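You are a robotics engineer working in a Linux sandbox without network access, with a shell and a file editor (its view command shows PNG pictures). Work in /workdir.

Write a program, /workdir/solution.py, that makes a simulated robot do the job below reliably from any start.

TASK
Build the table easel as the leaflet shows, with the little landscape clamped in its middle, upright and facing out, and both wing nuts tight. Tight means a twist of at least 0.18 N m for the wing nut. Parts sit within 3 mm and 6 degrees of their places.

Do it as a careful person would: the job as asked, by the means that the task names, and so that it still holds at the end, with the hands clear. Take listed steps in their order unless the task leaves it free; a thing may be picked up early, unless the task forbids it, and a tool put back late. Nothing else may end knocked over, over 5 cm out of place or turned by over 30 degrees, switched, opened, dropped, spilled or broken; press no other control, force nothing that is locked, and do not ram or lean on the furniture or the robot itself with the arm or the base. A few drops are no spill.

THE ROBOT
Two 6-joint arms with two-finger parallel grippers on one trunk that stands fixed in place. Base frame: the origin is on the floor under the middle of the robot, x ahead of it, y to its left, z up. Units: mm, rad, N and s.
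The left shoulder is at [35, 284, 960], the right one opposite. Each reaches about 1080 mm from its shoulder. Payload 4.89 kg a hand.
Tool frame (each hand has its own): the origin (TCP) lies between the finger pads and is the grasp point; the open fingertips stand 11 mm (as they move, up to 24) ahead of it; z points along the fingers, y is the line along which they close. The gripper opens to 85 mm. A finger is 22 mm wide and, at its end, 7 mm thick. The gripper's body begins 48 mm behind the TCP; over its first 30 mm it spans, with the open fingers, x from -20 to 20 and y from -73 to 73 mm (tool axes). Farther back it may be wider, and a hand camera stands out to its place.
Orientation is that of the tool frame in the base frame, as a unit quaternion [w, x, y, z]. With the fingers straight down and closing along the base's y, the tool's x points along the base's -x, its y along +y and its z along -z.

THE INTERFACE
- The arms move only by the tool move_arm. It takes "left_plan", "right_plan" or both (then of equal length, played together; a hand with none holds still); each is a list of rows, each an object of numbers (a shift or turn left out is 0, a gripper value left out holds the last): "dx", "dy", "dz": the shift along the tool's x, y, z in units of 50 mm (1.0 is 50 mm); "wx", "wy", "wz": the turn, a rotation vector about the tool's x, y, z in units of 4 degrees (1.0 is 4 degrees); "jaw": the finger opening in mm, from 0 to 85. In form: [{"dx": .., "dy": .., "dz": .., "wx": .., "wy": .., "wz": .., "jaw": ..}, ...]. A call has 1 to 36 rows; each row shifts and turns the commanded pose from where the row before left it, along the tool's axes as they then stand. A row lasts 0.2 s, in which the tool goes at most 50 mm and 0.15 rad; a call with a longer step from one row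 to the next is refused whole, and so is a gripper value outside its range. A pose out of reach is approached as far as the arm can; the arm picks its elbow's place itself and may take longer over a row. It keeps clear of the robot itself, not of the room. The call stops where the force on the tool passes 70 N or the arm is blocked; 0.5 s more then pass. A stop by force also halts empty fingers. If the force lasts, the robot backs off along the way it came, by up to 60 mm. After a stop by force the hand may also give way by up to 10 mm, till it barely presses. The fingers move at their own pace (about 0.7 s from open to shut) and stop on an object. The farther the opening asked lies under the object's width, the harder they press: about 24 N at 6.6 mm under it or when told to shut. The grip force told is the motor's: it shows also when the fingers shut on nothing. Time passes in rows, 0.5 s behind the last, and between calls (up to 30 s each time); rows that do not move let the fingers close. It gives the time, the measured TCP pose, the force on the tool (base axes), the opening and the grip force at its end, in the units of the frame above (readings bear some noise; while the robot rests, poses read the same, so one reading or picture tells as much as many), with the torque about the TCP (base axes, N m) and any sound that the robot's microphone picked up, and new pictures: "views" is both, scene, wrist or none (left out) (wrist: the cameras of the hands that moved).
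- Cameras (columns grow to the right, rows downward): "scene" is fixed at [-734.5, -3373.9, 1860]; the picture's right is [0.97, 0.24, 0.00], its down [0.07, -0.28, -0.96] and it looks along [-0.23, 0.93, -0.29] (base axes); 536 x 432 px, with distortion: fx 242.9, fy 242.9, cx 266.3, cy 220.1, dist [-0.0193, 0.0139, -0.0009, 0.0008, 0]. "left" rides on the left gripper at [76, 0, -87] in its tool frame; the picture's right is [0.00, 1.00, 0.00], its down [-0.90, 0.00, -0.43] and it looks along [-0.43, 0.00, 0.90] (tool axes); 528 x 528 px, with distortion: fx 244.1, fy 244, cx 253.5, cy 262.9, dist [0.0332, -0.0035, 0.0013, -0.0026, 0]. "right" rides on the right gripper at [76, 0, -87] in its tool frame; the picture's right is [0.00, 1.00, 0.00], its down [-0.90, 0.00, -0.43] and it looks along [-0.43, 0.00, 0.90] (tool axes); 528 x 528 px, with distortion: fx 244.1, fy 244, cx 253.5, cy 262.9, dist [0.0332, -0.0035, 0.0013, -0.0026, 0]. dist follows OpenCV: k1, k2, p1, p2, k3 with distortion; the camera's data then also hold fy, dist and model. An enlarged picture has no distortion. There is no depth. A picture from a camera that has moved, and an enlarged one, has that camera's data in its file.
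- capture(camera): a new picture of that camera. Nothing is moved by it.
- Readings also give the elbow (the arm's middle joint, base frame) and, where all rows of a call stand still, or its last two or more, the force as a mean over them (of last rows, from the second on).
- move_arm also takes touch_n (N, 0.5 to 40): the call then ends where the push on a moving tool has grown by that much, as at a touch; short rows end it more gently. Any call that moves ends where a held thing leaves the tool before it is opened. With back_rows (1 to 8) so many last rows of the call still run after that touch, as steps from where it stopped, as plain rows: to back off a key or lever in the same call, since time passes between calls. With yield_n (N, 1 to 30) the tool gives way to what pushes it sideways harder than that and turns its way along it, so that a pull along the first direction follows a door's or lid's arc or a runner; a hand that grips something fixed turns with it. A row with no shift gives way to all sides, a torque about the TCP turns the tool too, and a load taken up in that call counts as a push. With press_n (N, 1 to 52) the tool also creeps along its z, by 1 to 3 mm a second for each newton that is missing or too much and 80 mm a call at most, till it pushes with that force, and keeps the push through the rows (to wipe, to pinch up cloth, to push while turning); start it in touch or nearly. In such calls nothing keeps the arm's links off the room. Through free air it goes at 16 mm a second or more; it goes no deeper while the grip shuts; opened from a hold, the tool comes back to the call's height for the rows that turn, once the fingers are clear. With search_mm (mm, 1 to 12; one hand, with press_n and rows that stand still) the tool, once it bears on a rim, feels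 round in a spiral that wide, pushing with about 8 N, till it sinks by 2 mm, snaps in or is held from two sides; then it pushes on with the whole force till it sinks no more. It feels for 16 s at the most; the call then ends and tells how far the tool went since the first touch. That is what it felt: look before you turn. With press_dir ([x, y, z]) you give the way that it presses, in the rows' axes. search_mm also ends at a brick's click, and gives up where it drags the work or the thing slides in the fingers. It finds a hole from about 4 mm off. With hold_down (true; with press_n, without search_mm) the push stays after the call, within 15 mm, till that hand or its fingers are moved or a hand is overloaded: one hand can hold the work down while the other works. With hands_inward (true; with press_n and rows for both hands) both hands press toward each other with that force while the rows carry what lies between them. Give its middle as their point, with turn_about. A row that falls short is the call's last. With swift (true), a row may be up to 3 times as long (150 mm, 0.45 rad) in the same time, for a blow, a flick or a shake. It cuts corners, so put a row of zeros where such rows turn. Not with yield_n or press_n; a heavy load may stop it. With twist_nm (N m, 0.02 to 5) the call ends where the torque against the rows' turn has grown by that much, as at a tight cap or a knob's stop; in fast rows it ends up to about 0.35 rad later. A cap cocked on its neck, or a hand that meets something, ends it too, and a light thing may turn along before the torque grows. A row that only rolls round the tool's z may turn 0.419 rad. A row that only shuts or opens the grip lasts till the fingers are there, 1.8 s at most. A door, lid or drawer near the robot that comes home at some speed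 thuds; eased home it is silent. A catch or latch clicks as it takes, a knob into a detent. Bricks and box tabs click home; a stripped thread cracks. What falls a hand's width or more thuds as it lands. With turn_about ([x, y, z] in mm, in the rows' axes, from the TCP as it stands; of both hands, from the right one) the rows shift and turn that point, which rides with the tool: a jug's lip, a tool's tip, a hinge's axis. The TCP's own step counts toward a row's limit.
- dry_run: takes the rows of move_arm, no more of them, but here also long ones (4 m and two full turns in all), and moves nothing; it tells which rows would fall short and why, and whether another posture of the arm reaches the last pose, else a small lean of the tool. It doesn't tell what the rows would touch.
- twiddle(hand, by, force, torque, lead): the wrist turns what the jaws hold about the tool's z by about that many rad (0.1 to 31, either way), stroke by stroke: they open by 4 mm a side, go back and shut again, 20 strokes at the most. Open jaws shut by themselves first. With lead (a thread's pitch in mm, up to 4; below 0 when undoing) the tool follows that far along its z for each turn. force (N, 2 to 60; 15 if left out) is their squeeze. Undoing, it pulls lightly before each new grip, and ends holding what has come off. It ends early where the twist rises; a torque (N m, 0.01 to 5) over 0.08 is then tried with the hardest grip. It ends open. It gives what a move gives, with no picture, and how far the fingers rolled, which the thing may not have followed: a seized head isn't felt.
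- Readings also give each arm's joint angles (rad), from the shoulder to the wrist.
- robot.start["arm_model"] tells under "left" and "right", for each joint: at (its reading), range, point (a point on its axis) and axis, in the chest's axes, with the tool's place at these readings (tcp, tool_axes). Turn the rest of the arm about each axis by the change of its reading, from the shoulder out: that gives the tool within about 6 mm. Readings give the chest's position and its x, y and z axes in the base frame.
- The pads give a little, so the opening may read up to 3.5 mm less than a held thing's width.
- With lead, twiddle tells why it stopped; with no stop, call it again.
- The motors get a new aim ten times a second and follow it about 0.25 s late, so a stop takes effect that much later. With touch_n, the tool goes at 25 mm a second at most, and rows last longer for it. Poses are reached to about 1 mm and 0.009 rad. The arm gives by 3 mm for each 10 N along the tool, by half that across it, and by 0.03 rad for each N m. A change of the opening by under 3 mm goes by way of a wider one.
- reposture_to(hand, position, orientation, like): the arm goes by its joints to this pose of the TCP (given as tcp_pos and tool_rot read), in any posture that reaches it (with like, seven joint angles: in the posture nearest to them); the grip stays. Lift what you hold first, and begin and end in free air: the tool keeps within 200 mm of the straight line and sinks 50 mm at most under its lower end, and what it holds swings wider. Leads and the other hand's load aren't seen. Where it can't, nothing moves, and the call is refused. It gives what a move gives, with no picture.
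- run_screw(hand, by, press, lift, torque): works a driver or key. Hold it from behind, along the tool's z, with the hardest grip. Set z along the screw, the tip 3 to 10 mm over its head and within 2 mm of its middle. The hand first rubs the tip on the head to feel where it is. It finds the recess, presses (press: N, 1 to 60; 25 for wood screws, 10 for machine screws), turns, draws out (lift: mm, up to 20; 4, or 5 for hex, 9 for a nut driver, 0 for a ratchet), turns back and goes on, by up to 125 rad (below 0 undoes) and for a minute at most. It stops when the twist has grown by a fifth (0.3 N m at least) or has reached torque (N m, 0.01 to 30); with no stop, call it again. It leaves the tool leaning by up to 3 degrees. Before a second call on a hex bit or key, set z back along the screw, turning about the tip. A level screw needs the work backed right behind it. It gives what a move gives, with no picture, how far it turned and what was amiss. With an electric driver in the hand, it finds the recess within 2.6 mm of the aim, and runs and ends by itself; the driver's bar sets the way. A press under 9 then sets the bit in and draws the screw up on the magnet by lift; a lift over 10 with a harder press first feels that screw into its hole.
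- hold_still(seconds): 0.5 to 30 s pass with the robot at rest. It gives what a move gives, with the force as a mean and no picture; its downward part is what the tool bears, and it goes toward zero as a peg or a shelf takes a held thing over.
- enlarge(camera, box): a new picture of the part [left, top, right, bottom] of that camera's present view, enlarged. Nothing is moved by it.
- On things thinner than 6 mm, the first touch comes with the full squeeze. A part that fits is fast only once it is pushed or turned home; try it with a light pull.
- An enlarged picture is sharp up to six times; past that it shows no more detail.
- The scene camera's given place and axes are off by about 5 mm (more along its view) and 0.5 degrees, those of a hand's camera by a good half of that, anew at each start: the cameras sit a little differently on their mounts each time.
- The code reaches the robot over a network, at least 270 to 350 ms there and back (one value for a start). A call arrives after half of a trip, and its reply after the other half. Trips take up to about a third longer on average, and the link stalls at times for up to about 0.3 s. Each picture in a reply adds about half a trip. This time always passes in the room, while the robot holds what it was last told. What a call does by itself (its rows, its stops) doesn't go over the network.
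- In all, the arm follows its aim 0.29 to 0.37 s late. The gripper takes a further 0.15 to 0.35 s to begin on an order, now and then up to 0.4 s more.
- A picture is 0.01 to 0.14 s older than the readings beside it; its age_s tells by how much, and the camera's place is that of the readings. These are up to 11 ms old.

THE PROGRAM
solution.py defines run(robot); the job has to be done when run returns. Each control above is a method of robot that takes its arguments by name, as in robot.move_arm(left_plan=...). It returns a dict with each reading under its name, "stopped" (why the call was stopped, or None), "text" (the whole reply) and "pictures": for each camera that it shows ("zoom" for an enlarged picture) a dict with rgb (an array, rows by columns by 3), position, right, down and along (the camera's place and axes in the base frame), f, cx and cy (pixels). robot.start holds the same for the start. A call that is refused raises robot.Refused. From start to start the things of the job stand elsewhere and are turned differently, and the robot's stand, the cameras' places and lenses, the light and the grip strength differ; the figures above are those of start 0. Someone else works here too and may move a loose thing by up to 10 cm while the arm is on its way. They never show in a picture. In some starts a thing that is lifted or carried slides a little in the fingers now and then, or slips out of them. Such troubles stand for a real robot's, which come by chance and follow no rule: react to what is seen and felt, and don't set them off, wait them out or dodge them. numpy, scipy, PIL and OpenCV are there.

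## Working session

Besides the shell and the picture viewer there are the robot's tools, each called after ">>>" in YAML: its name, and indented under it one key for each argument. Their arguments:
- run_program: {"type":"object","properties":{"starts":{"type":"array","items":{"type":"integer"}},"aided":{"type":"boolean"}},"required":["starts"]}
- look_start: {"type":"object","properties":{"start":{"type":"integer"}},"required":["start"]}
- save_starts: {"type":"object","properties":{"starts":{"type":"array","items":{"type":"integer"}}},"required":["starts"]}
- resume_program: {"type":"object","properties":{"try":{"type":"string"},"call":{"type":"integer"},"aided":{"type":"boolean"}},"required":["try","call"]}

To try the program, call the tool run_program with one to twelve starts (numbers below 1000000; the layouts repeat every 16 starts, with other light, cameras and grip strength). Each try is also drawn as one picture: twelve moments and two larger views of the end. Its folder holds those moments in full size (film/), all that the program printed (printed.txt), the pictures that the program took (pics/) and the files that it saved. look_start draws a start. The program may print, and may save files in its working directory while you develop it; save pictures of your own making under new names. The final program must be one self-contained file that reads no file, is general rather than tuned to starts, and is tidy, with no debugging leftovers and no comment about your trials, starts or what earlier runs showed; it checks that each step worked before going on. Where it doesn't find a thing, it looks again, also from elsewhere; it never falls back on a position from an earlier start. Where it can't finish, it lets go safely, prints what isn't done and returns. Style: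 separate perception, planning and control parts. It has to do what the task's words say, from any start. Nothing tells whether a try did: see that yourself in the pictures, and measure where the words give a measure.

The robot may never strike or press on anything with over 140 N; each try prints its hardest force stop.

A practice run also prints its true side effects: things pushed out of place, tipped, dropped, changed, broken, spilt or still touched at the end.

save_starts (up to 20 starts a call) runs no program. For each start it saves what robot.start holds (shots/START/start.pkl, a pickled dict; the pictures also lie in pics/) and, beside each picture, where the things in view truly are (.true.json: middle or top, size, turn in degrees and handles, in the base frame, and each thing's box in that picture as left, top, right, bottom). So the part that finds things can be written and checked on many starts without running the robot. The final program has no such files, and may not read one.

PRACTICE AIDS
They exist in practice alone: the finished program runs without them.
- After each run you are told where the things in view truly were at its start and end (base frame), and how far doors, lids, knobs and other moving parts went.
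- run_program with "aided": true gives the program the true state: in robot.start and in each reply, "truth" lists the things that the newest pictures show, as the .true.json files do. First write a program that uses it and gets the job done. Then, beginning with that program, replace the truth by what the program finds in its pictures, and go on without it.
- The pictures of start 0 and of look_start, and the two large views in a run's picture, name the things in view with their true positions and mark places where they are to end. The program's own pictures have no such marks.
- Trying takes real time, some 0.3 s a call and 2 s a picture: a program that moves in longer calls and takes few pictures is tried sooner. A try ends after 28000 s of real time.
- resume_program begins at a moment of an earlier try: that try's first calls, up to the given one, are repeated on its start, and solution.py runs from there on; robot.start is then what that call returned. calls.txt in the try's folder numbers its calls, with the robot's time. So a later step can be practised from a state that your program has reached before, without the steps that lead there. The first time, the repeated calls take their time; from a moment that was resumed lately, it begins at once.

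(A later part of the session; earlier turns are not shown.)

```bash
cd /workdir && cat src/g_control.py src/i_job.py
```

```text
# ======================================================================================
# Control, part 1: one hand's moves, grip and camera.
# ======================================================================================

class Trouble(Exception):
    """A step did not work out."""


class Hand:
    """One arm with its gripper and camera, and its latest readings."""

    def __init__(self, robot, side):
        self.robot, self.side = robot, side
        start = robot.start
        model = start["arm_model"][side]
        self.arm = Kinematics(model, np.array(start["chest position"]))
        self.take_readings(start)
        self.aim, self.doubt = self.tool, 0.0
        self.mount = Mount(pose_from_axes(model["tool_axes"], self.tool[:3, 3]), start["pictures"][side])
        self.calibrated = False
        self.load = self.held = None

    def take_readings(self, reply):
        def reading(name):
            return np.array(reply[f"{self.side}_{name}"], float)

        w, x, y, z = reading("tool_rot")
        self.tool = shift(*reading("tcp_pos"))
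        self.tool[:3, :3] = Rotation.from_quat([x, y, z, w]).as_matrix()
        self.joints = np.delete(reading("joint angles"), 2)
        self.opening = float(reading("finger_gap"))
        self.force = reading("mean force" if f"{self.side}_mean force" in reply else "ft_force")
        self.torque = reading("ft_torque")
        self.stopped = reply["stopped"]

    def spheres(self):
        poses, *links = self.arm.forward(self.joints)
        return np.vstack([link[0] for link in links] + [carried(poses, hand_spheres(self.opening))[0]])

    def follow(self, poses, jaw=None, **options):
        """Take the tool through the poses, one row each. Returns whether it got to the end."""
        for start in range(0, len(poses), 36):
            path = [self.aim] + poses[start:start + 36]
            steps = np.array([pose_twist(inv(a) @ b) for a, b in zip(path, path[1:])])
            rows = [dict(zip(("dx", "dy", "dz", "wx", "wy", "wz"), row))
                    for row in (steps / np.repeat([50, 4 * DEG], 3)).round(6).tolist()]
            if jaw is not None and start == 0:
                rows[0]["jaw"] = float(jaw)
            self.take_readings(self.robot.move_arm(**{f"{self.side}_plan": rows}, **options))
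            self.update_aim(path, np.abs(steps[:, :3]).sum() + 200 * np.abs(steps[:, 3:]).sum())
            if self.stopped:
                return False
        return True

    def update_aim(self, path, length):
        """Keep track of the commanded pose. Each move lands a little off it, so weigh the readings in."""
        if self.stopped and self.stopped_by("as was asked"):
            fine = [pose for a, b in zip(path, path[1:]) for pose in between(a, b, 0.25, 0.1)]
            self.aim = min(fine, key=lambda pose: np.dot(gap_between(pose, self.tool), (1, 2)))
            self.doubt += 0.5
        elif self.stopped:
            self.aim, self.doubt = self.tool, 4.0
        elif length > 1e-3:
            self.aim = path[-1]
            self.doubt += 0.03 + (length / 200) ** 2
            if np.linalg.norm(self.force) < 3.0:
                gain = self.doubt / (self.doubt + 1)
                self.aim = self.aim @ twist_pose(gain * pose_twist(inv(self.aim) @ self.tool))
                self.doubt = gain

    def stopped_by(self, words):
        return words in (self.stopped or "")

    def line(self, goal, step=30.0, angle=6.0, **options):
        """A straight move, by at most a step (mm) and an angle (degrees) in each row."""
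        return self.follow(between(self.aim, goal, step, angle)[1:], **options)

    def travel(self, joints, step, jaw=None):
        """Follow a route of joint angles, starting and ending softly."""
        poses = self.arm.forward(joints)[0]
        steps = np.array([gap_between(a, b) for a, b in zip(poses, poses[1:])]) / (step, step / 6)
        rows = np.r_[0, np.cumsum(steps.max(axis=1) + 1e-6)]
        count = math.ceil(rows[-1]) + 2
        pace = np.minimum(1.0, np.minimum(np.arange(count) + 1, count - np.arange(count)) / 2.0)
        marks = np.cumsum(pace) / pace.sum() * rows[-1]
        even = np.stack([np.interp(marks, rows, angles) for angles in joints.T], axis=1)
        return self.follow(list(self.arm.forward(even)[0]), jaw)

    def feel(self, goal, force, step):
        """Move straight toward the goal until the push grows by the force. Returns how far it is still off."""
        way = unit(goal[:3, 3] - self.tool[:3, 3])
        self.line(goal, step, touch_n=force)
        return float((goal[:3, 3] - self.tool[:3, 3]) @ way)

    def press(self, force, seconds=0.2, **options):
        """Stand still and press straight down."""
        down = (-self.tool[2, :3]).round(5).tolist()
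        self.follow([self.aim] * round(seconds / 0.2), press_n=force, press_dir=down, **options)
        self.aim, self.doubt = self.tool, 1.0

    def grip(self, opening):
        self.follow([self.aim], jaw=opening)
        return self.opening

    def rest(self, seconds=0.6):
        """Stand still and take the mean force."""
        self.take_readings(self.robot.hold_still(seconds=seconds))
        return self.force

    def picture(self):
        return self.view(self.robot.capture(camera=self.side)["pictures"][self.side])

    def close_up(self, points, border=8.0):
        """An enlarged picture that holds these points (base frame), with a border (mm) around them."""
        local = apply(inv(self.tool @ self.mount.camera), points)
        pixels = project(self.mount.lens, local)
        size = np.array(self.mount.lens["rgb"].shape[1::-1]) - 1.0
        border *= self.mount.lens["f"] / max(np.median(local[:, 2]), 50.0)
        low, high = np.clip(pixels.min(axis=0) - border, 0, size), np.clip(pixels.max(axis=0) + border, 0, size)
        half = np.clip((high - low).max(), size.min() / 5, size.min()) / 2
        middle = np.clip((low + high) / 2, half, size - half)
        box = np.rint(np.r_[middle - half, middle + half]).astype(int).tolist()
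        return self.view(self.robot.enlarge(camera=self.side, box=box)["pictures"]["zoom"])

    def view(self, picture):
        """A picture as a view. It also tells where the tool has come to rest."""
        view = View(picture, self.mount, self.opening)
        self.tool = view.tool
        return view


class Rig:
    """Both arms in the scene. One works at a time, while the other is parked."""

    def __init__(self, robot):
        hands = [Hand(robot, side) for side in ("left", "right")]
        self.centre = np.mean([hand.tool[:3, 3] for hand in hands], axis=0)
        self.scene = Scene(self.centre[2] - 25)
        self.planners = [Planner(hand, other, self.scene) for hand, other in (hands, hands[::-1])]
        self.parked = []

    def nearest(self, point):
        return min(self.planners, key=lambda planner: np.linalg.norm(planner.arm.foot - point))

    def park(self, planner):
        if planner not in self.parked:
            self.follow_route(planner, planner.park_pose(self.centre))
            self.parked.append(planner)

    def go(self, planner, goal, jaw=None, ignore=()):
        """Take a hand to a tool pose through free air."""
        self.park(next(other for other in self.planners if other is not planner))
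        self.parked = [other for other in self.parked if other is not planner]
        self.follow_route(planner, goal, jaw, ignore)

    def follow_route(self, planner, goal, jaw=None, ignore=()):
        hand = planner.hand
        load = hand.load and (hand.load.shape, hand.held)
        route = planner.route(goal, round(max(hand.opening, jaw or 0)), load, ignore)
        if route is None:
            raise Trouble(f"the {hand.side} arm finds no clear way")
        if not hand.travel(route, 28.0 if load else 40.0, jaw):
            raise Trouble(f"the {hand.side} arm was stopped: {hand.stopped}")


# ======================================================================================
# Control, part 3: the steps of the job.
# ======================================================================================

ORDER = ("upright", "ledge", "canvas", "clamp", "rail", "nut")
BEARS_ON = {"upright": (), "ledge": ("upright",), "canvas": ("ledge",), "clamp": ("upright", "canvas"),
            "rail": ("upright",), "nut": ("upright", "rail")}


class Builder:
    def __init__(self, robot):
        self.rig = Rig(robot)
        self.scene = self.rig.scene
        self.looker = Looker(self.rig)
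        self.chooser = Chooser(self.scene, self.rig.planners)

    def approach(self, thing, carry):
        """Bring the open hand to stand before the thing. Returns whether it still lies as was planned for."""
        planner, grip, hand = carry.planner, carry.grip, carry.planner.hand
        planned = thing.pose
        self.rig.go(planner, planned @ grip.pose @ shift(z=-STANDOFF), grip.opening)
        if not self.looker.track(thing, [hand.close_up(thing.corners)], 3.0, 8.0 if thing.kind == "nut" else 2.0):
            self.looker.relocate(planner, thing)
            return False
        return self.chooser.pick_cost(planner, thing, thing.pose, grip) < math.inf

    def take(self, thing, carry):
        """Close the hand on the thing before which it stands, and lift it."""
        grip, hand = carry.grip, carry.planner.hand
        tool = thing.pose @ grip.pose
        hand.line(tool @ shift(z=-STANDOFF + 8))
        if hand.feel(tool, 5.0, 4.0) > 4.0:
            raise Trouble(f"the fingers met something before the {thing.kind}")
        if not grip.width - 4.5 < hand.grip(0.0) < grip.width + 2.0:
            raise Trouble(f"the fingers missed the {thing.kind}")
        held = inv(hand.tool) @ thing.pose
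        along = held[:3, 3] - inv(grip.pose)[:3, 3]
        hand.load, hand.held = thing, shift(along[0], 0, along[2]) @ inv(grip.pose)
        thing.pose = None
        self.scene.holder_empty |= thing is self.scene.canvas
        if not hand.line(raised(hand.aim, LIFT), 8.0):
            raise Trouble(f"the {thing.kind} could not be lifted: {hand.stopped}")

    def release(self, hand, opening):
        thing = hand.load
        thing.pose = hand.tool @ hand.held
        hand.grip(opening)
        hand.load = hand.held = None
        hand.line(hand.aim @ shift(z=-STANDOFF), 8.0)

    def set_down(self, carry):
        hand = carry.planner.hand
        thing = hand.load
        self.rig.go(carry.planner, raised(carry.goal, LIFT) @ inv(hand.held))
        self.looker.fit_load(hand, [hand.close_up(apply(hand.tool @ hand.held, thing.shape.corners))])
        hand.line(raised(carry.goal, 5) @ inv(hand.held), 10.0)
        hand.feel(raised(carry.goal, -4) @ inv(hand.held), 3.0, 1.0)
        self.release(hand, carry.grip.opening)
        self.scene.put(thing, carry.goal)

    def goal_now(self, kind, seat):
        """Where a seat is, by the parts that bear it."""
        scene = self.scene
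        posts = sorted(scene.of_kind("upright"), key=lambda post: post.seat[0, 3] if post.seat is not None else 0)
        if kind == "upright":
            return scene.base.pose @ seat
        if kind == "canvas":
            ledge = scene.of_kind("ledge")[0]
            return ledge.pose @ inv(ledge.seat) @ seat
        tips = [apply(post.pose, (0, 0, STUD_TIP)) for post in posts]
        across = tips[1] - tips[0]
        frame = shift(*np.mean(tips, axis=0)) @ turn("z", math.atan2(across[1], across[0]) / DEG) @ shift(z=-STUD_Z)
        if kind == "nut":
            frame[:3, 3] += tips[int(seat[0, 3] > 0)] - apply(frame, (seat[0, 3], 0, STUD_Z))
        return frame @ seat

    def sight(self, hand, seat):
        """Look at the held part and at where it is to go."""
        kind = hand.load.kind
        pose = hand.tool @ hand.held
        entry = raised(self.scene.base.pose @ seat, ENTRY[kind])
        corners = hand.load.shape.corners
        corners = corners[corners[:, 2] < 31]
        views = [hand.picture(), hand.close_up(np.vstack([apply(pose, corners), apply(entry, corners)]), 25.0)]
        self.looker.fit_load(hand, views)
        self.looker.fit_easel(hand, views, BEARS_ON[kind])
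        return self.goal_now(kind, seat)

    def insert(self, carry):
        hand = carry.planner.hand
        thing, kind = hand.load, hand.load.kind
        seat = carry.seat
        stages = entry_stages(kind, seat)
        self.rig.go(carry.planner, self.scene.base.pose @ seat @ stages[0] @ inv(hand.held))
        for attempt in range(6):
            goal = self.sight(hand, seat)
            tools = [goal @ stage @ inv(hand.held) for stage in stages[1:]]
            hand.line(tools[0], 10.0)
            if kind == "nut":
                return self.screw(hand, goal, seat)
            step, force = (2.5, 10.0) if kind == "upright" else (1.0, 3.0)
            if hand.follow(through(tools, step, 2.0), touch_n=force) \
                    and hand.force[2] < 3:
                break
            hand.line(raised(hand.aim, 6), 3.0)
        else:
            raise Trouble(f"the {kind} does not go in")
        left = hand.feel(raised(goal, 4) @ inv(hand.held), 8.0, 3.0)
        if left > 2:
            raise Trouble(f"the {kind} sticks")
        left = hand.feel(raised(goal, -5) @ inv(hand.held), 5.0, 1.0)
        if left > 7.0:
            raise Trouble(f"the {kind} does not go home")
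        hand.line(raised(hand.aim, 0.3 * max(hand.force[2], 0)))
        self.release(hand, carry.grip.opening)
        thing.pose, thing.seat = goal, seat
        self.looker.fit_easel(hand, [hand.picture()], (kind,))

    def screw(self, hand, goal, seat):
        raise Trouble("no screwing yet")

    def mount(self, kind):
        """Bring one more part of a kind into a free seat."""
        scene = self.scene
        for _ in range(8):
            thing, carry = self.chooser.next_carry(kind)
            if carry is None:
                raise Trouble(f"no hand can mount the {kind}")
            if not carry.planner.hand.calibrated:
                self.looker.calibrate(carry.planner)
            if not self.approach(thing, carry):
                continue
            self.take(thing, carry)
            if carry.seat is not None:
                return self.insert(carry)
            self.set_down(carry)
        raise Trouble(f"the {kind} cannot be got hold of")

    def build(self):
        self.looker.survey()
        self.scene.face_from_leaflet()
        for kind in ORDER:
            while any(thing.seat is None for thing in self.scene.of_kind(kind)):
                self.mount(kind)


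def run(robot):
    Builder(robot).build()
```

```bash
cd /workdir && cat src/h_looking.py dev/hook.py
```

```text
# ======================================================================================
# Control, part 2: taking the cameras to where they can find and follow things.
# ======================================================================================

# How far each part may sit off in its seat: shifts (mm) and turns (degrees) along its axes.
PLAY = {"upright": ((0.25, 0.25, 0.3), (0.5, 0.6, 0.7)), "ledge": ((0.6, 0.6, 0.4), (0.5, 0.3, 0.4)),
        "canvas": ((2.0, 0.7, 0.4), (1.0, 0.3, 0.5)), "clamp": ((0.6, 0.6, 0.4), (0.5, 0.3, 0.4)),
        "rail": ((1.0, 1.0, 0.4), (0.4, 0.3, 0.8)), "nut": ((0.5, 0.5, 1.0), (1.0, 1.0, 4.0))}


class Looker:
    """Keeps the scene true to the table."""

    def __init__(self, rig):
        self.rig, self.scene = rig, rig.scene

    def visit(self, planner, options, take):
        """Go to each (tool pose, joint angles) option, the nearest next, and take pictures there."""
        options, views = list(options), []
        while options:
            pose, _ = options.pop(int(np.argmin([planner.travel(joints) for _, joints in options])))
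            try:
                self.rig.go(planner, pose)
            except Trouble:
                if planner.hand.stopped:
                    raise
                continue
            views.append(take())
        return views

    def ring(self, planner, centre):
        """Wide views outward from over a point of the table, four ways."""
        options = []
        for bearing in range(0, 360, 90):
            for radius in (300, 220, 140):
                target = centre + apply(turn("z", bearing), (radius, 0, 0))
                poses = planner.view_poses(target, (470,), (20,), (bearing + 180, bearing + 160, bearing + 200))
                if poses:
                    options.append(poses[0])
                    break
        return self.visit(planner, options, planner.hand.picture)

    def measure_table(self, planner):
        """Two views side by side, and the level on which they agree."""
        hand, target = planner.hand, self.rig.centre - 280 * UP
        options = planner.view_poses(target, (470, 520), (20,))
        if not options:
            raise Trouble("there is no place to see the table from")
        pose, _ = min(options, key=lambda option: planner.travel(option[1]))
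        inward = unit((planner.arm.foot - pose[:3, 3]) * (1, 1, 0))
        views = []
        for spot in (pose, shift(*(110 * np.cross(UP, inward) + 15 * inward)) @ pose):
            self.rig.go(planner, spot, 85.0)
            views.append(hand.picture())
        return views, table_height(views, target)

    def find_base(self, views, centre):
        """The base, and with it the table's true height, which may lie a little off the centre's."""
        scene, base, best = self.scene, self.scene.base, (0.0, None)
        for offset in (-6, -20, 8, -34):
            scene.table = centre[2] + offset
            for _, pose in scene.candidates(base, views, centre, 400)[:2]:
                pose = fit_pose(base.shape, pose, views, sliding(base.shape, pose, 3, 1, 6))
                best = max(best, (scene.likeness(base, pose, views), pose), key=first)
            if best[0] > 0.6:
                break
        if best[0] < 0.35:
            raise Trouble("the base is not to be seen")
        base.pose = best[1]

    def calibrate(self, planner):
        """Look at the base from several sides and correct the camera's mount. Returns the wide views."""
        hand, base = planner.hand, self.scene.base
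        options = planner.view_poses(base.middle, (400, 480, 560), (10, 35, 52))
        if not options:
            raise Trouble(f"the {hand.side} hand cannot see the base")

        def novelty(option):
            pose = option[0]
            return min(gap_between(pose, other)[1] + 1.5 * lean(inv(pose) @ other) for other, _ in chosen) \
                - 0.05 * np.linalg.norm(pose[:3, 3] - base.middle)

        chosen = [min(options, key=lambda option: planner.travel(option[1]))]
        while len(chosen) < min(5, len(options)):
            chosen.append(max(options, key=novelty))
        wide, close = zip(*self.visit(planner, chosen, lambda: (hand.picture(), hand.close_up(base.corners, 15))))
        pose = calibrate(hand.mount, base.shape, base.pose, close, sliding(base.shape, base.pose, 5, 2, 5),
                         self.scene.blockers(base))
        self.scene.move_easel(pose)
        hand.mount.table_colour = table_colour(wide, pose[:3, 3], pose[2, 3])
        hand.calibrated = True
        return list(wide)

    def survey(self):
        """Find the table and all things on it."""
        scene, planner = self.scene, self.rig.nearest(self.rig.centre)
        views, level = self.measure_table(planner)
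        centre = np.r_[self.rig.centre[:2], level]
        scene.headroom = level + SHAPES["leaflet"].high[2] + 10
        views += self.ring(planner, centre)
        self.find_base(views, centre)
        views += self.calibrate(planner)
        scene.table = scene.base.pose[2, 3]
        lost = scene.find([thing for thing in scene.things if thing is not scene.holder], views, centre, 560)
        if lost:
            raise Trouble("not found: " + ", ".join(thing.kind for thing in lost))
        scene.map_clutter(views)
        scene.mark_ground()

    def track(self, thing, views, distance=3.0, angle=2.0):
        """Fit a thing on the table anew near where it was. Returns whether it is there."""
        scene = self.scene
        pose = fit_pose(thing.shape, thing.pose, views, sliding(thing.shape, thing.pose, distance, angle, 0.5),
                        scene.blockers(thing))
        if scene.likeness(thing, pose, views) < 0.36:
            return False
        scene.put(thing, pose)
        return True

    def relocate(self, planner, thing):
        """Find a thing that is not where it was."""
        centre = np.r_[thing.middle[:2], self.scene.table]
        options = planner.view_poses(centre, (330, 400), (10, 30))
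        options = sorted(options, key=lambda option: planner.travel(option[1]))[:12]
        far = max(options, key=lambda option: gap_between(option[0], options[0][0])[1])
        views = self.visit(planner, [options[0], far], planner.hand.picture)
        thing.pose = None
        if self.scene.find([thing], views, centre, 220):
            raise Trouble(f"the {thing.kind} is lost")

    def fit_load(self, hand, views, blockers=(), loose=1.0):
        """Fit the held part anew. Returns how well it agrees with the views."""
        shape = hand.load.shape
        turns = {"ledge": (1.0, 1.5, 0.3), "nut": (0.5, 1.5, 4.0)}.get(hand.load.kind, (0.1, 1.5, 0.1))
        freedom = freedom_in(inv(hand.held), (1.5 * loose, 0.7, 1.2 * loose), np.multiply(turns, (1, loose, 1)))
        pose = fit_pose(shape, views[-1].tool @ hand.held, views, freedom, blockers)
        hand.held = inv(views[-1].tool) @ pose
        return agreement(shape, pose, views, blockers)

    def fit_easel(self, hand, views, kinds):
        """Fit the base anew, and then the mounted parts of these kinds. Returns the base's agreement."""
        scene, base = self.scene, self.scene.base
        load = [(hand.load.shape, hand.tool @ hand.held)] if hand.load else []
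        blockers = scene.blockers(base) + load
        scene.move_easel(fit_pose(base.shape, base.pose, views, sliding(base.shape, base.pose, 1.0, 0.5, 0.3), blockers))
        for part in scene.easel():
            if part.kind in kinds:
                part.pose = fit_pose(part.shape, part.pose, views, freedom_in(np.eye(4), *PLAY[part.kind]),
                                     scene.blockers(part) + load)
        return agreement(base.shape, base.pose, views, blockers)


# ---------------- dev hook ----------------
import pickle, json, time, os, traceback
np.set_printoptions(precision=1, suppress=True, linewidth=170)
CFG = json.load(open('/workdir/dev/cfg.json'))
LOG = open('log.txt', 'w')
def log(*a):
    print(*a, file=LOG, flush=True)
class Spy:
    def __init__(self, robot):
        self.r, self.n, self.start, self.Refused, self.truth, self.t = robot, 0, robot.start, robot.Refused, {}, 0
    def __getattr__(self, name):
        def call(**kw):
            reply = getattr(self.r, name)(**kw); self.n += 1
            side = 'left' if 'left_plan' in kw or kw.get('camera') == 'left' else 'right'
            if name == 'hold_still': side = getattr(self, 'side', 'right')
            self.side = side
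            o = {k: (len(v) if k.endswith('plan') else v) for k, v in kw.items()}
            jaws = [r['jaw'] for k, v in kw.items() if k.endswith('plan') for r in v if 'jaw' in r]
            g = lambda k: np.array(reply.get(side + '_' + k, np.nan))
            self.t = reply.get('t', self.t)
            if name not in ("capture","enlarge"): log(f'  #{self.n} t{self.t:.0f} {name} {o} {jaws or ""} tcp', g('tcp_pos'), 'F', g('ft_force'), 'T', g('ft_torque') * 100, 'gap', g('finger_gap'), (reply['stopped'] or '').replace('the force on the tool changed by as much as was asked; the commanded pose now lies on the row\'s line, as far along as the tool got','TOUCH'), ' '.join(l for l in reply['text'].split('\n') if 'sound' in l.lower() or 'heard' in l.lower()))
            x = {k: v for k, v in reply.items() if k not in self.start and 'allow' not in k and 'mean force' not in k and k not in ('taken', 'truth') and 'own' not in k and 'as was asked' not in str(v)}
            if x: log('     EXTRA', x)
            if reply.get('truth'): self.truth = reply['truth']
            return reply
        return call
SPY = None; BUILDER = None
NAMES = {'base': 'easel base', 'upright': 'easel upright', 'ledge': 'dark easel ledge', 'canvas': 'little landscape', 'clamp': 'pale easel clamp', 'rail': 'head rail', 'nut': 'wing nut', 'leaflet': 'leaflet'}
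def kind_of(shape): return next(k for k, v in SHAPES.items() if v is shape)
_fit = fit_pose; FITS = []; QUIET = [0]
def fit_pose(shape, guess, views, freedom, blockers=(), search=True):
    pose = _fit(shape, guess, views, freedom, blockers, search)
    if not QUIET[0]:
        k = kind_of(shape); mid = apply(pose, (shape.low + shape.high) / 2)
        T = [t for t in SPY.truth if t['name'] == NAMES.get(k)]
        t = min(T, key=lambda t: np.linalg.norm(t['centre'] - mid)) if T else None
        log(f'    fit {k} moved', pose_twist(inv(guess) @ pose) * [1, 1, 1, 57.3, 57.3, 57.3], 'agree %.2f' % agreement(shape, pose, views, blockers), *(('vs truth', mid - t['centre'], 'yaw %.1f' % ((heading(pose) - t['yaw'] + 90) % 180 - 90), 'tilt %.1f/%s' % (lean(pose), t['tilt'])) if t else ()))
        for i, v in enumerate(views):
            if not hasattr(v, 'im'): v.im = np.asarray(v.lens['rgb'])[..., ::-1].copy(); v.name = 'ov/%03d_%d.jpg' % (SPY.n, i)
            e = Edges(shape, pose, v, blockers)
            if len(e.points):
                for p, o, s in zip(e.pixels, *e.match(1.5)):
                    cv2.circle(v.im, tuple(np.rint(p * 16).astype(int)), 12, (0, 255, 0) if abs(o) < 1.8 * e.slack and s > .2 else (0, 0, 255), -1, cv2.LINE_AA, 4)
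            cv2.imwrite(v.name.replace('/', '_'), v.im)
        if CFG.get('keep'):
            FITS.append(dict(n=SPY.n, kind=k, guess=guess, pose=pose, freedom=freedom, search=search, blockers=[(kind_of(s), p) for s, p in blockers], truth=t,
                             views=[(v.lens, v.mount.given, v.mount.correction, v.mount.table_colour, v.opening) for v in views]))
    return pose
def wrap(cls, name, quiet=False, show=lambda r: ''):
    f = getattr(cls, name)
    def g(*a, **k):
        t0 = time.process_time(); QUIET[0] += quiet
        if not quiet and QUIET[0] == 0: log(f'> {name}', *[x.kind for x in a if isinstance(x, Thing)], *[x for x in a if isinstance(x, str)])
        try: r = f(*a, **k)
        finally: QUIET[0] -= quiet
        if quiet and QUIET[0] == 0: log(f'< {name} cpu {time.process_time() - t0:.0f}', show(r))
        return r
    setattr(cls, name, g)
def show_carry(r):
    thing, c = r
    return c and f'{thing.kind} {c.planner.hand.side} cost {c.cost:.1f} slant {pose_slant(thing.pose @ c.grip.pose):.0f} open {c.grip.opening} ' + ('RELAY %s' % c.goal[:3, 3] if c.seat is None else '')
wrap(Looker, 'find_base', True); wrap(Looker, 'calibrate', True); wrap(Scene, 'find', True, lambda r: [t.kind for t in r]); wrap(Chooser, 'next_carry', True, show_carry)
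for n, f in list(vars(Builder).items()):
    if callable(f) and n not in ('__init__', 'goal_now', 'build'): wrap(Builder, n)
wrap(Looker, 'relocate')
_vinit = View.__init__
def vinit(self, picture, mount, opening): _vinit(self, picture, mount, opening); self.opening = opening
View.__init__ = vinit
def save_state(b):
    sc = b.scene
    st = dict(scene={k: getattr(sc, k) for k in ('headroom', 'table', 'clutter', 'patch', 'holder_empty')}, things=[{k: v for k, v in vars(t).items() if k != 'shape'} for t in sc.things], centre=b.rig.centre,
              parked=[b.rig.planners.index(p) for p in b.rig.parked],
              hands=[dict(hand={k: v for k, v in vars(p.hand).items() if k not in ('robot', 'arm', 'mount', 'load')}, mount=vars(p.hand.mount), load=p.hand.load and sc.things.index(p.hand.load)) for p in b.rig.planners],
              start={k: v for k, v in SPY.start.items()})
    pickle.dump(st, open('state_%d.pkl' % SPY.n, 'wb')); log('STATE', SPY.n)
def load_state(robot, f):
    st = pickle.load(open(f, 'rb')); now = robot.start; robot.start = st['start']; b = Builder(robot); sc = b.scene
    vars(sc).update(st['scene']); b.rig.centre = st['centre']; b.rig.parked = [b.rig.planners[i] for i in st['parked']]
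    for t, d in zip(sc.things, st['things']): vars(t).update(d)
    for p, d in zip(b.rig.planners, st['hands']):
        vars(p.hand).update(d['hand']); 't' in now and p.hand.take_readings(now); vars(p.hand.mount).update(d['mount']); p.hand.load = None if d['load'] is None else sc.things[d['load']]
    robot.n = int(f.split('_')[-1][:-4]); b.looker.survey = lambda: None; sc.face_from_leaflet = lambda: None
    return b
_mount = Builder.mount
def mount(self, *a):
    save_state(self); return _mount(self, *a)
Builder.mount = mount
def run(robot):
    global SPY
    SPY = Spy(robot); t0 = time.time()
    b = load_state(SPY, CFG['state']) if CFG.get('state') else Builder(SPY)
    try:
        if CFG.get('script'): exec(open(CFG['script']).read(), dict(globals(), b=b, robot=SPY))
        else: b.build()
    except Exception: log(traceback.format_exc()[-700:]); print(traceback.format_exc().split('\n')[-2])
    save_state(b)
    if FITS: pickle.dump(FITS, open('fits.pkl', 'wb'))
    print('calls', SPY.n, 'cpu', round(time.process_time()), 'real', round(time.time() - t0))
```

```bash
cd /workdir && cat src/c_vision.py
```

```text
# ======================================================================================
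# Perception, part 1: pictures, and fitting a shape's edges to them.
# ======================================================================================

def fingertip_reach(opening):
    """How far the fingertips stand ahead of the TCP; they swing forward as they shut."""
    swing = math.asin(opening / 114.3 - 0.087)
    return 11.0 + 53.5 * (math.cos(swing) - math.cos(41 * DEG))


def gripper_shape(opening):
    """What of the gripper can come between its own camera and the work, in the tool frame."""
    shape = Shape()
    tip, pad = fingertip_reach(opening), opening / 2
    shape.solid(box_corners((-20, 20), (-36, 36), (-100, -48)))
    for side in (-1, 1):
        shape.solid(np.vstack([box_corners((-11, 11), (side * pad, side * (pad + 7)), (tip,)),
                               box_corners((-11, 11), (side * pad, side * (pad + 14)), (tip - 8, tip - 38))]))
        shape.solid(np.vstack([box_corners((-19, 19), (side * pad, side * (pad + 30)), (tip - 36,)),
                               box_corners((-19, 19), (side * 6, side * 72), (-80,))]))
    return shape


class Mount:
    """Where a hand's camera sits: as the robot gives it, and the correction found for it."""

    def __init__(self, tool, picture):
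        self.given = inv(tool) @ self.given_pose(picture)
        self.correction = np.eye(4)
        self.lens = picture
        self.table_colour = None

    @staticmethod
    def given_pose(picture):
        return pose_from_axes([picture["right"], picture["down"], picture["along"]], picture["position"])

    @property
    def camera(self):
        return self.given @ self.correction


def project(lens, local):
    """Pixels of points given in the camera's frame."""
    depth = np.maximum(local[..., 2], 1.0)
    x, y = local[..., 0] / depth, local[..., 1] / depth
    if "dist" in lens:
        k1, k2, p1, p2, k3 = lens["dist"]
        r2 = np.minimum(x * x + y * y, 4.0)
        gain = 1 + r2 * (k1 + r2 * (k2 + r2 * k3))
        x, y = (x * gain + 2 * p1 * x * y + p2 * (r2 + 2 * x * x),
                y * gain + p1 * (r2 + 2 * y * y) + 2 * p2 * x * y)
    return np.stack([lens["f"] * x + lens["cx"], lens.get("fy", lens["f"]) * y + lens["cy"]], axis=-1)


def sample(image, pixels):
    pixels = pixels.astype(np.float32)
    return cv2.remap(image, pixels[..., 0], pixels[..., 1], cv2.INTER_LINEAR, borderMode=cv2.BORDER_REPLICATE)


class View:
    """A hand camera's picture, with its place and its colour gradients."""

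    def __init__(self, picture, mount, opening):
        self.lens, self.mount = picture, mount
        self.tool = Mount.given_pose(picture) @ inv(mount.given)
        self.gripper = gripper_shape(opening)
        self.lab = cv2.cvtColor(np.asarray(picture["rgb"], np.float32) / 255, cv2.COLOR_RGB2LAB)
        smooth = cv2.GaussianBlur(self.lab, (0, 0), 0.8)
        self.gx = cv2.Sobel(smooth, cv2.CV_32F, 1, 0, scale=1 / 8)
        self.gy = cv2.Sobel(smooth, cv2.CV_32F, 0, 1, scale=1 / 8)

    @property
    def pose(self):
        return self.tool @ self.mount.camera

    @property
    def eye(self):
        return self.pose[:3, 3]

    def chroma(self):
        logs = np.log(cv2.GaussianBlur(np.float32(self.lens["rgb"]), (0, 0), 0.6) + 8)
        return logs[..., ::2] - logs[..., 1:2]

    def clear(self):
        """A mask of the pixels that the gripper leaves free."""
        mask = np.pad(1 - self.covered([(self.gripper, self.tool)])[1:-1, 1:-1], 1)
        return cv2.erode(mask, np.ones((7, 7)))

    def covered(self, blockers):
        """A mask of the pixels that show these (shape, pose) pairs."""
        mask = np.zeros(self.lab.shape[:2], np.float32)
        for shape, pose in blockers:
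            for solid in shape.solids:
                corners = np.clip(self.pixels(apply(pose, solid.corners)), -2e4, 2e4)
                cv2.fillConvexPoly(mask, cv2.convexHull(np.rint(corners).astype(np.int32)), 1)
        return mask

    def pixels(self, points):
        return project(self.lens, apply(inv(self.pose), points))

    def shows(self, points, blockers=()):
        """Which points lie in the picture, clear of the gripper and of the (shape, pose) blockers."""
        local = apply(inv(self.pose), points)
        pixels = project(self.lens, local)
        height, width = self.lab.shape[:2]
        seen = (local[:, 2] > 20) & (pixels > 4).all(axis=1) & (pixels < (width - 5, height - 5)).all(axis=1)
        for shape, pose, margin in [(self.gripper, self.tool, 1.0)] + [(s, p, -0.3) for s, p in blockers]:
            back = inv(pose)
            seen[seen] = ~shape.hides(apply(back, points[seen]), apply(back, self.eye), margin)
        return seen


class Edges:
    """A shape's visible edge points in one view, and how edge-like the picture is across each."""

    CONTRAST = 1.5
    BEVEL = 0.3    # mm by which an edge may seem to lie off, however close the view

    def __init__(self, shape, pose, view, blockers=()):
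        self.view = view
        points, tangents, weights = shape.outline(apply(inv(pose), view.eye))
        seen = view.shows(apply(pose, points), blockers)
        points, tangents, weights = points[seen], tangents[seen], weights[seen]
        pixels = view.pixels(apply(pose, points))
        along = view.pixels(apply(pose, points + 0.1 * tangents)) - pixels
        self.points, self.pixels = points, pixels
        self.normals = unit(along)[:, ::-1] * (1, -1)
        self.weights = weights * self.distinct(tangents)
        steps = [view.pixels(apply(pose, points + 0.1 * axis)) - pixels for axis in np.eye(3)]
        self.pull = np.stack([(step * self.normals).sum(axis=1) / 0.1 for step in steps], axis=1)
        self.slopes = np.c_[self.pull, np.cross(points, self.pull)]
        scale = np.median(np.linalg.norm(self.pull, axis=1)) if len(points) else 0.0
        self.slack = max(1.0, self.BEVEL * scale)
        self.trust = 1 / (1 + 4 * (self.BEVEL * scale) ** 2)

    def distinct(self, tangents):
        """Less weight for edges that nearly fall together in the picture, as they blur each other."""
        weights = np.ones(len(self.points))
        if len(weights) > 1:
            a, b = cKDTree(self.pixels).query_pairs(9, output_type="ndarray").T
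            across = np.abs(((self.pixels[a] - self.pixels[b]) * self.normals[a]).sum(axis=1))
            apart = np.linalg.norm(np.cross(self.points[a] - self.points[b], tangents[a]), axis=1)
            close = (np.abs((self.normals[a] * self.normals[b]).sum(axis=1)) > 0.95) & (across < 3) & (apart > 1.2)
            weights[a[close]] = weights[b[close]] = 0.3
        return weights

    def strength(self, reach):
        """Gradient across the edge, less that along it, from -reach to reach pixels off each point."""
        offsets = np.arange(-reach, reach + 1)
        spots = self.pixels[:, None] + offsets[:, None] * self.normals[:, None]
        tangent = (self.normals[:, ::-1] * (1, -1))[:, None]
        gx, gy = (sum(sample(g, spots + k * tangent) for k in (-1.5, 0, 1.5)) / 3
                  for g in (self.view.gx, self.view.gy))
        nx, ny = self.normals[:, 0, None, None], self.normals[:, 1, None, None]
        across = np.linalg.norm(gx * nx + gy * ny, axis=2)
        return np.maximum(across - np.linalg.norm(gy * nx - gx * ny, axis=2), 0)

    def peaks(self, reach):
        """Offsets (pixels) and scores (0 to 1) of the sharp edges across each point."""
        strength = self.strength(reach + 3)
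        far_before, before, middle, after, far_after = (
            strength[:, 3 + k:strength.shape[1] - 3 + k] for k in (-3, -1, 0, 1, 3))
        height = np.maximum(middle - 0.8 * np.minimum(far_before, far_after), 0)
        scores = np.where((middle >= before) & (middle > after), height / (height + self.CONTRAST), 0)
        fine = 0.5 * (before - after) / np.minimum(before + after - 2 * middle, -1e-6)
        return np.arange(-reach, reach + 1) + np.clip(fine, -0.5, 0.5), scores

    def match(self, spread):
        """For each point the offset of the likeliest edge within about the spread, and its score."""
        spread *= self.slack
        offsets, scores = self.peaks(math.ceil(2 * spread))
        best = (scores * np.exp(-0.5 * (offsets / spread) ** 2)).argmax(axis=1)
        rows = np.arange(len(best))
        return offsets[rows, best], scores[rows, best]


def visible_edges(shape, pose, views, blockers):
    edges = [Edges(shape, pose, view, blockers) for view in views]
    return [e for e in edges if len(e.points)]


def search_pose(shape, pose, views, freedom, blockers):
    """Coarse step: of many poses drawn from the freedom, the one with most edges under the outline."""
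    random = np.random.default_rng(0)
    tables = []
    for edges in visible_edges(shape, pose, views, blockers):
        slopes = edges.slopes @ freedom
        spread = np.linalg.norm(slopes, axis=1)
        reach = int(np.clip(3 * np.percentile(spread, 80), 4, 120))
        tables.append((slopes, edges.peaks(reach)[1], edges.weights, reach, np.median(spread)))
    best = np.zeros((1, freedom.shape[1]))
    for scatter in (1.2, 0.4, 0.15):
        draws = np.repeat(best, 2400 // len(best), axis=0)
        draws = np.vstack([best, draws + scatter * random.normal(size=draws.shape)])
        total = np.zeros(len(draws))
        for slopes, scores, weights, reach, spread in tables:
            width = max(1.0, 0.15 * scatter * spread)
            bump = -0.3 * (np.arange(-math.ceil(2 * width), math.ceil(2 * width) + 1) / width) ** 2
            wide = np.maximum(ndimage.grey_dilation(scores, structure=0.5 * bump[None]), 0)
            columns = np.clip(np.rint(draws @ slopes.T).astype(int) + reach, 0, 2 * reach)
            total += wide[np.arange(len(wide)), columns] @ weights
        total *= 1 - 0.006 * (draws ** 2).sum(axis=1)
        best = draws[np.argsort(-total)[:24]]
    return best[0]


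def robust_weights(offsets, scores, edges, spread):
    return edges.trust * edges.weights * scores ** 2 / (1 + (2 * offsets / spread / edges.slack) ** 2) ** 2


def fit_pose(shape, guess, views, freedom, blockers=(), search=True):
    """The pose near the guess at which the shape's edges lie on those of the pictures.

    The columns of freedom are the twists (in the shape's frame) by which the guess may be off.
    """
    amount = search_pose(shape, guess, views, freedom, blockers) if search else np.zeros(freedom.shape[1])
    for spread in (4.0, 3.0, 2.0, 1.5, 1.2):
        matrix, vector = np.eye(len(amount)), -amount
        for edges in visible_edges(shape, guess @ twist_pose(freedom @ amount), views, blockers):
            offsets, scores = edges.match(spread)
            slopes = edges.slopes @ freedom
            weighted = slopes.T * robust_weights(offsets, scores, edges, spread)
            matrix, vector = matrix + weighted @ slopes, vector + weighted @ offsets
        amount = amount + np.linalg.solve(matrix, vector)
    return guess @ twist_pose(freedom @ amount)


def agreement(shape, pose, views, blockers=()):
    """The share of the outline that lies on an edge, in the direction where it is least."""
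    total, found = 1e-3 * np.eye(2), np.zeros((2, 2))
    for edges in visible_edges(shape, pose, views, blockers):
        offsets, scores = edges.match(1.5)
        hit = np.clip(scores / 0.3, 0, 1) * (np.abs(offsets) < 1.8 * edges.slack)
        total = total + (edges.normals.T * edges.weights) @ edges.normals
        found = found + (edges.normals.T * edges.weights * hit) @ edges.normals
    return np.linalg.eigvals(np.linalg.solve(total + 2 * np.eye(2), found)).real.min()


def freedom_in(frame, shifts, turns):
    """Freedom for fit_pose: shifts (mm) and turns (degrees) along the axes of a frame on the shape."""
    axes, origin = frame[:3, :3].T, frame[:3, 3]
    columns = [np.r_[axis, 0, 0, 0] * size for axis, size in zip(axes, shifts) if size]
    columns += [np.r_[np.cross(origin, axis), axis] * size * DEG for axis, size in zip(axes, turns) if size]
    return np.array(columns).T
```

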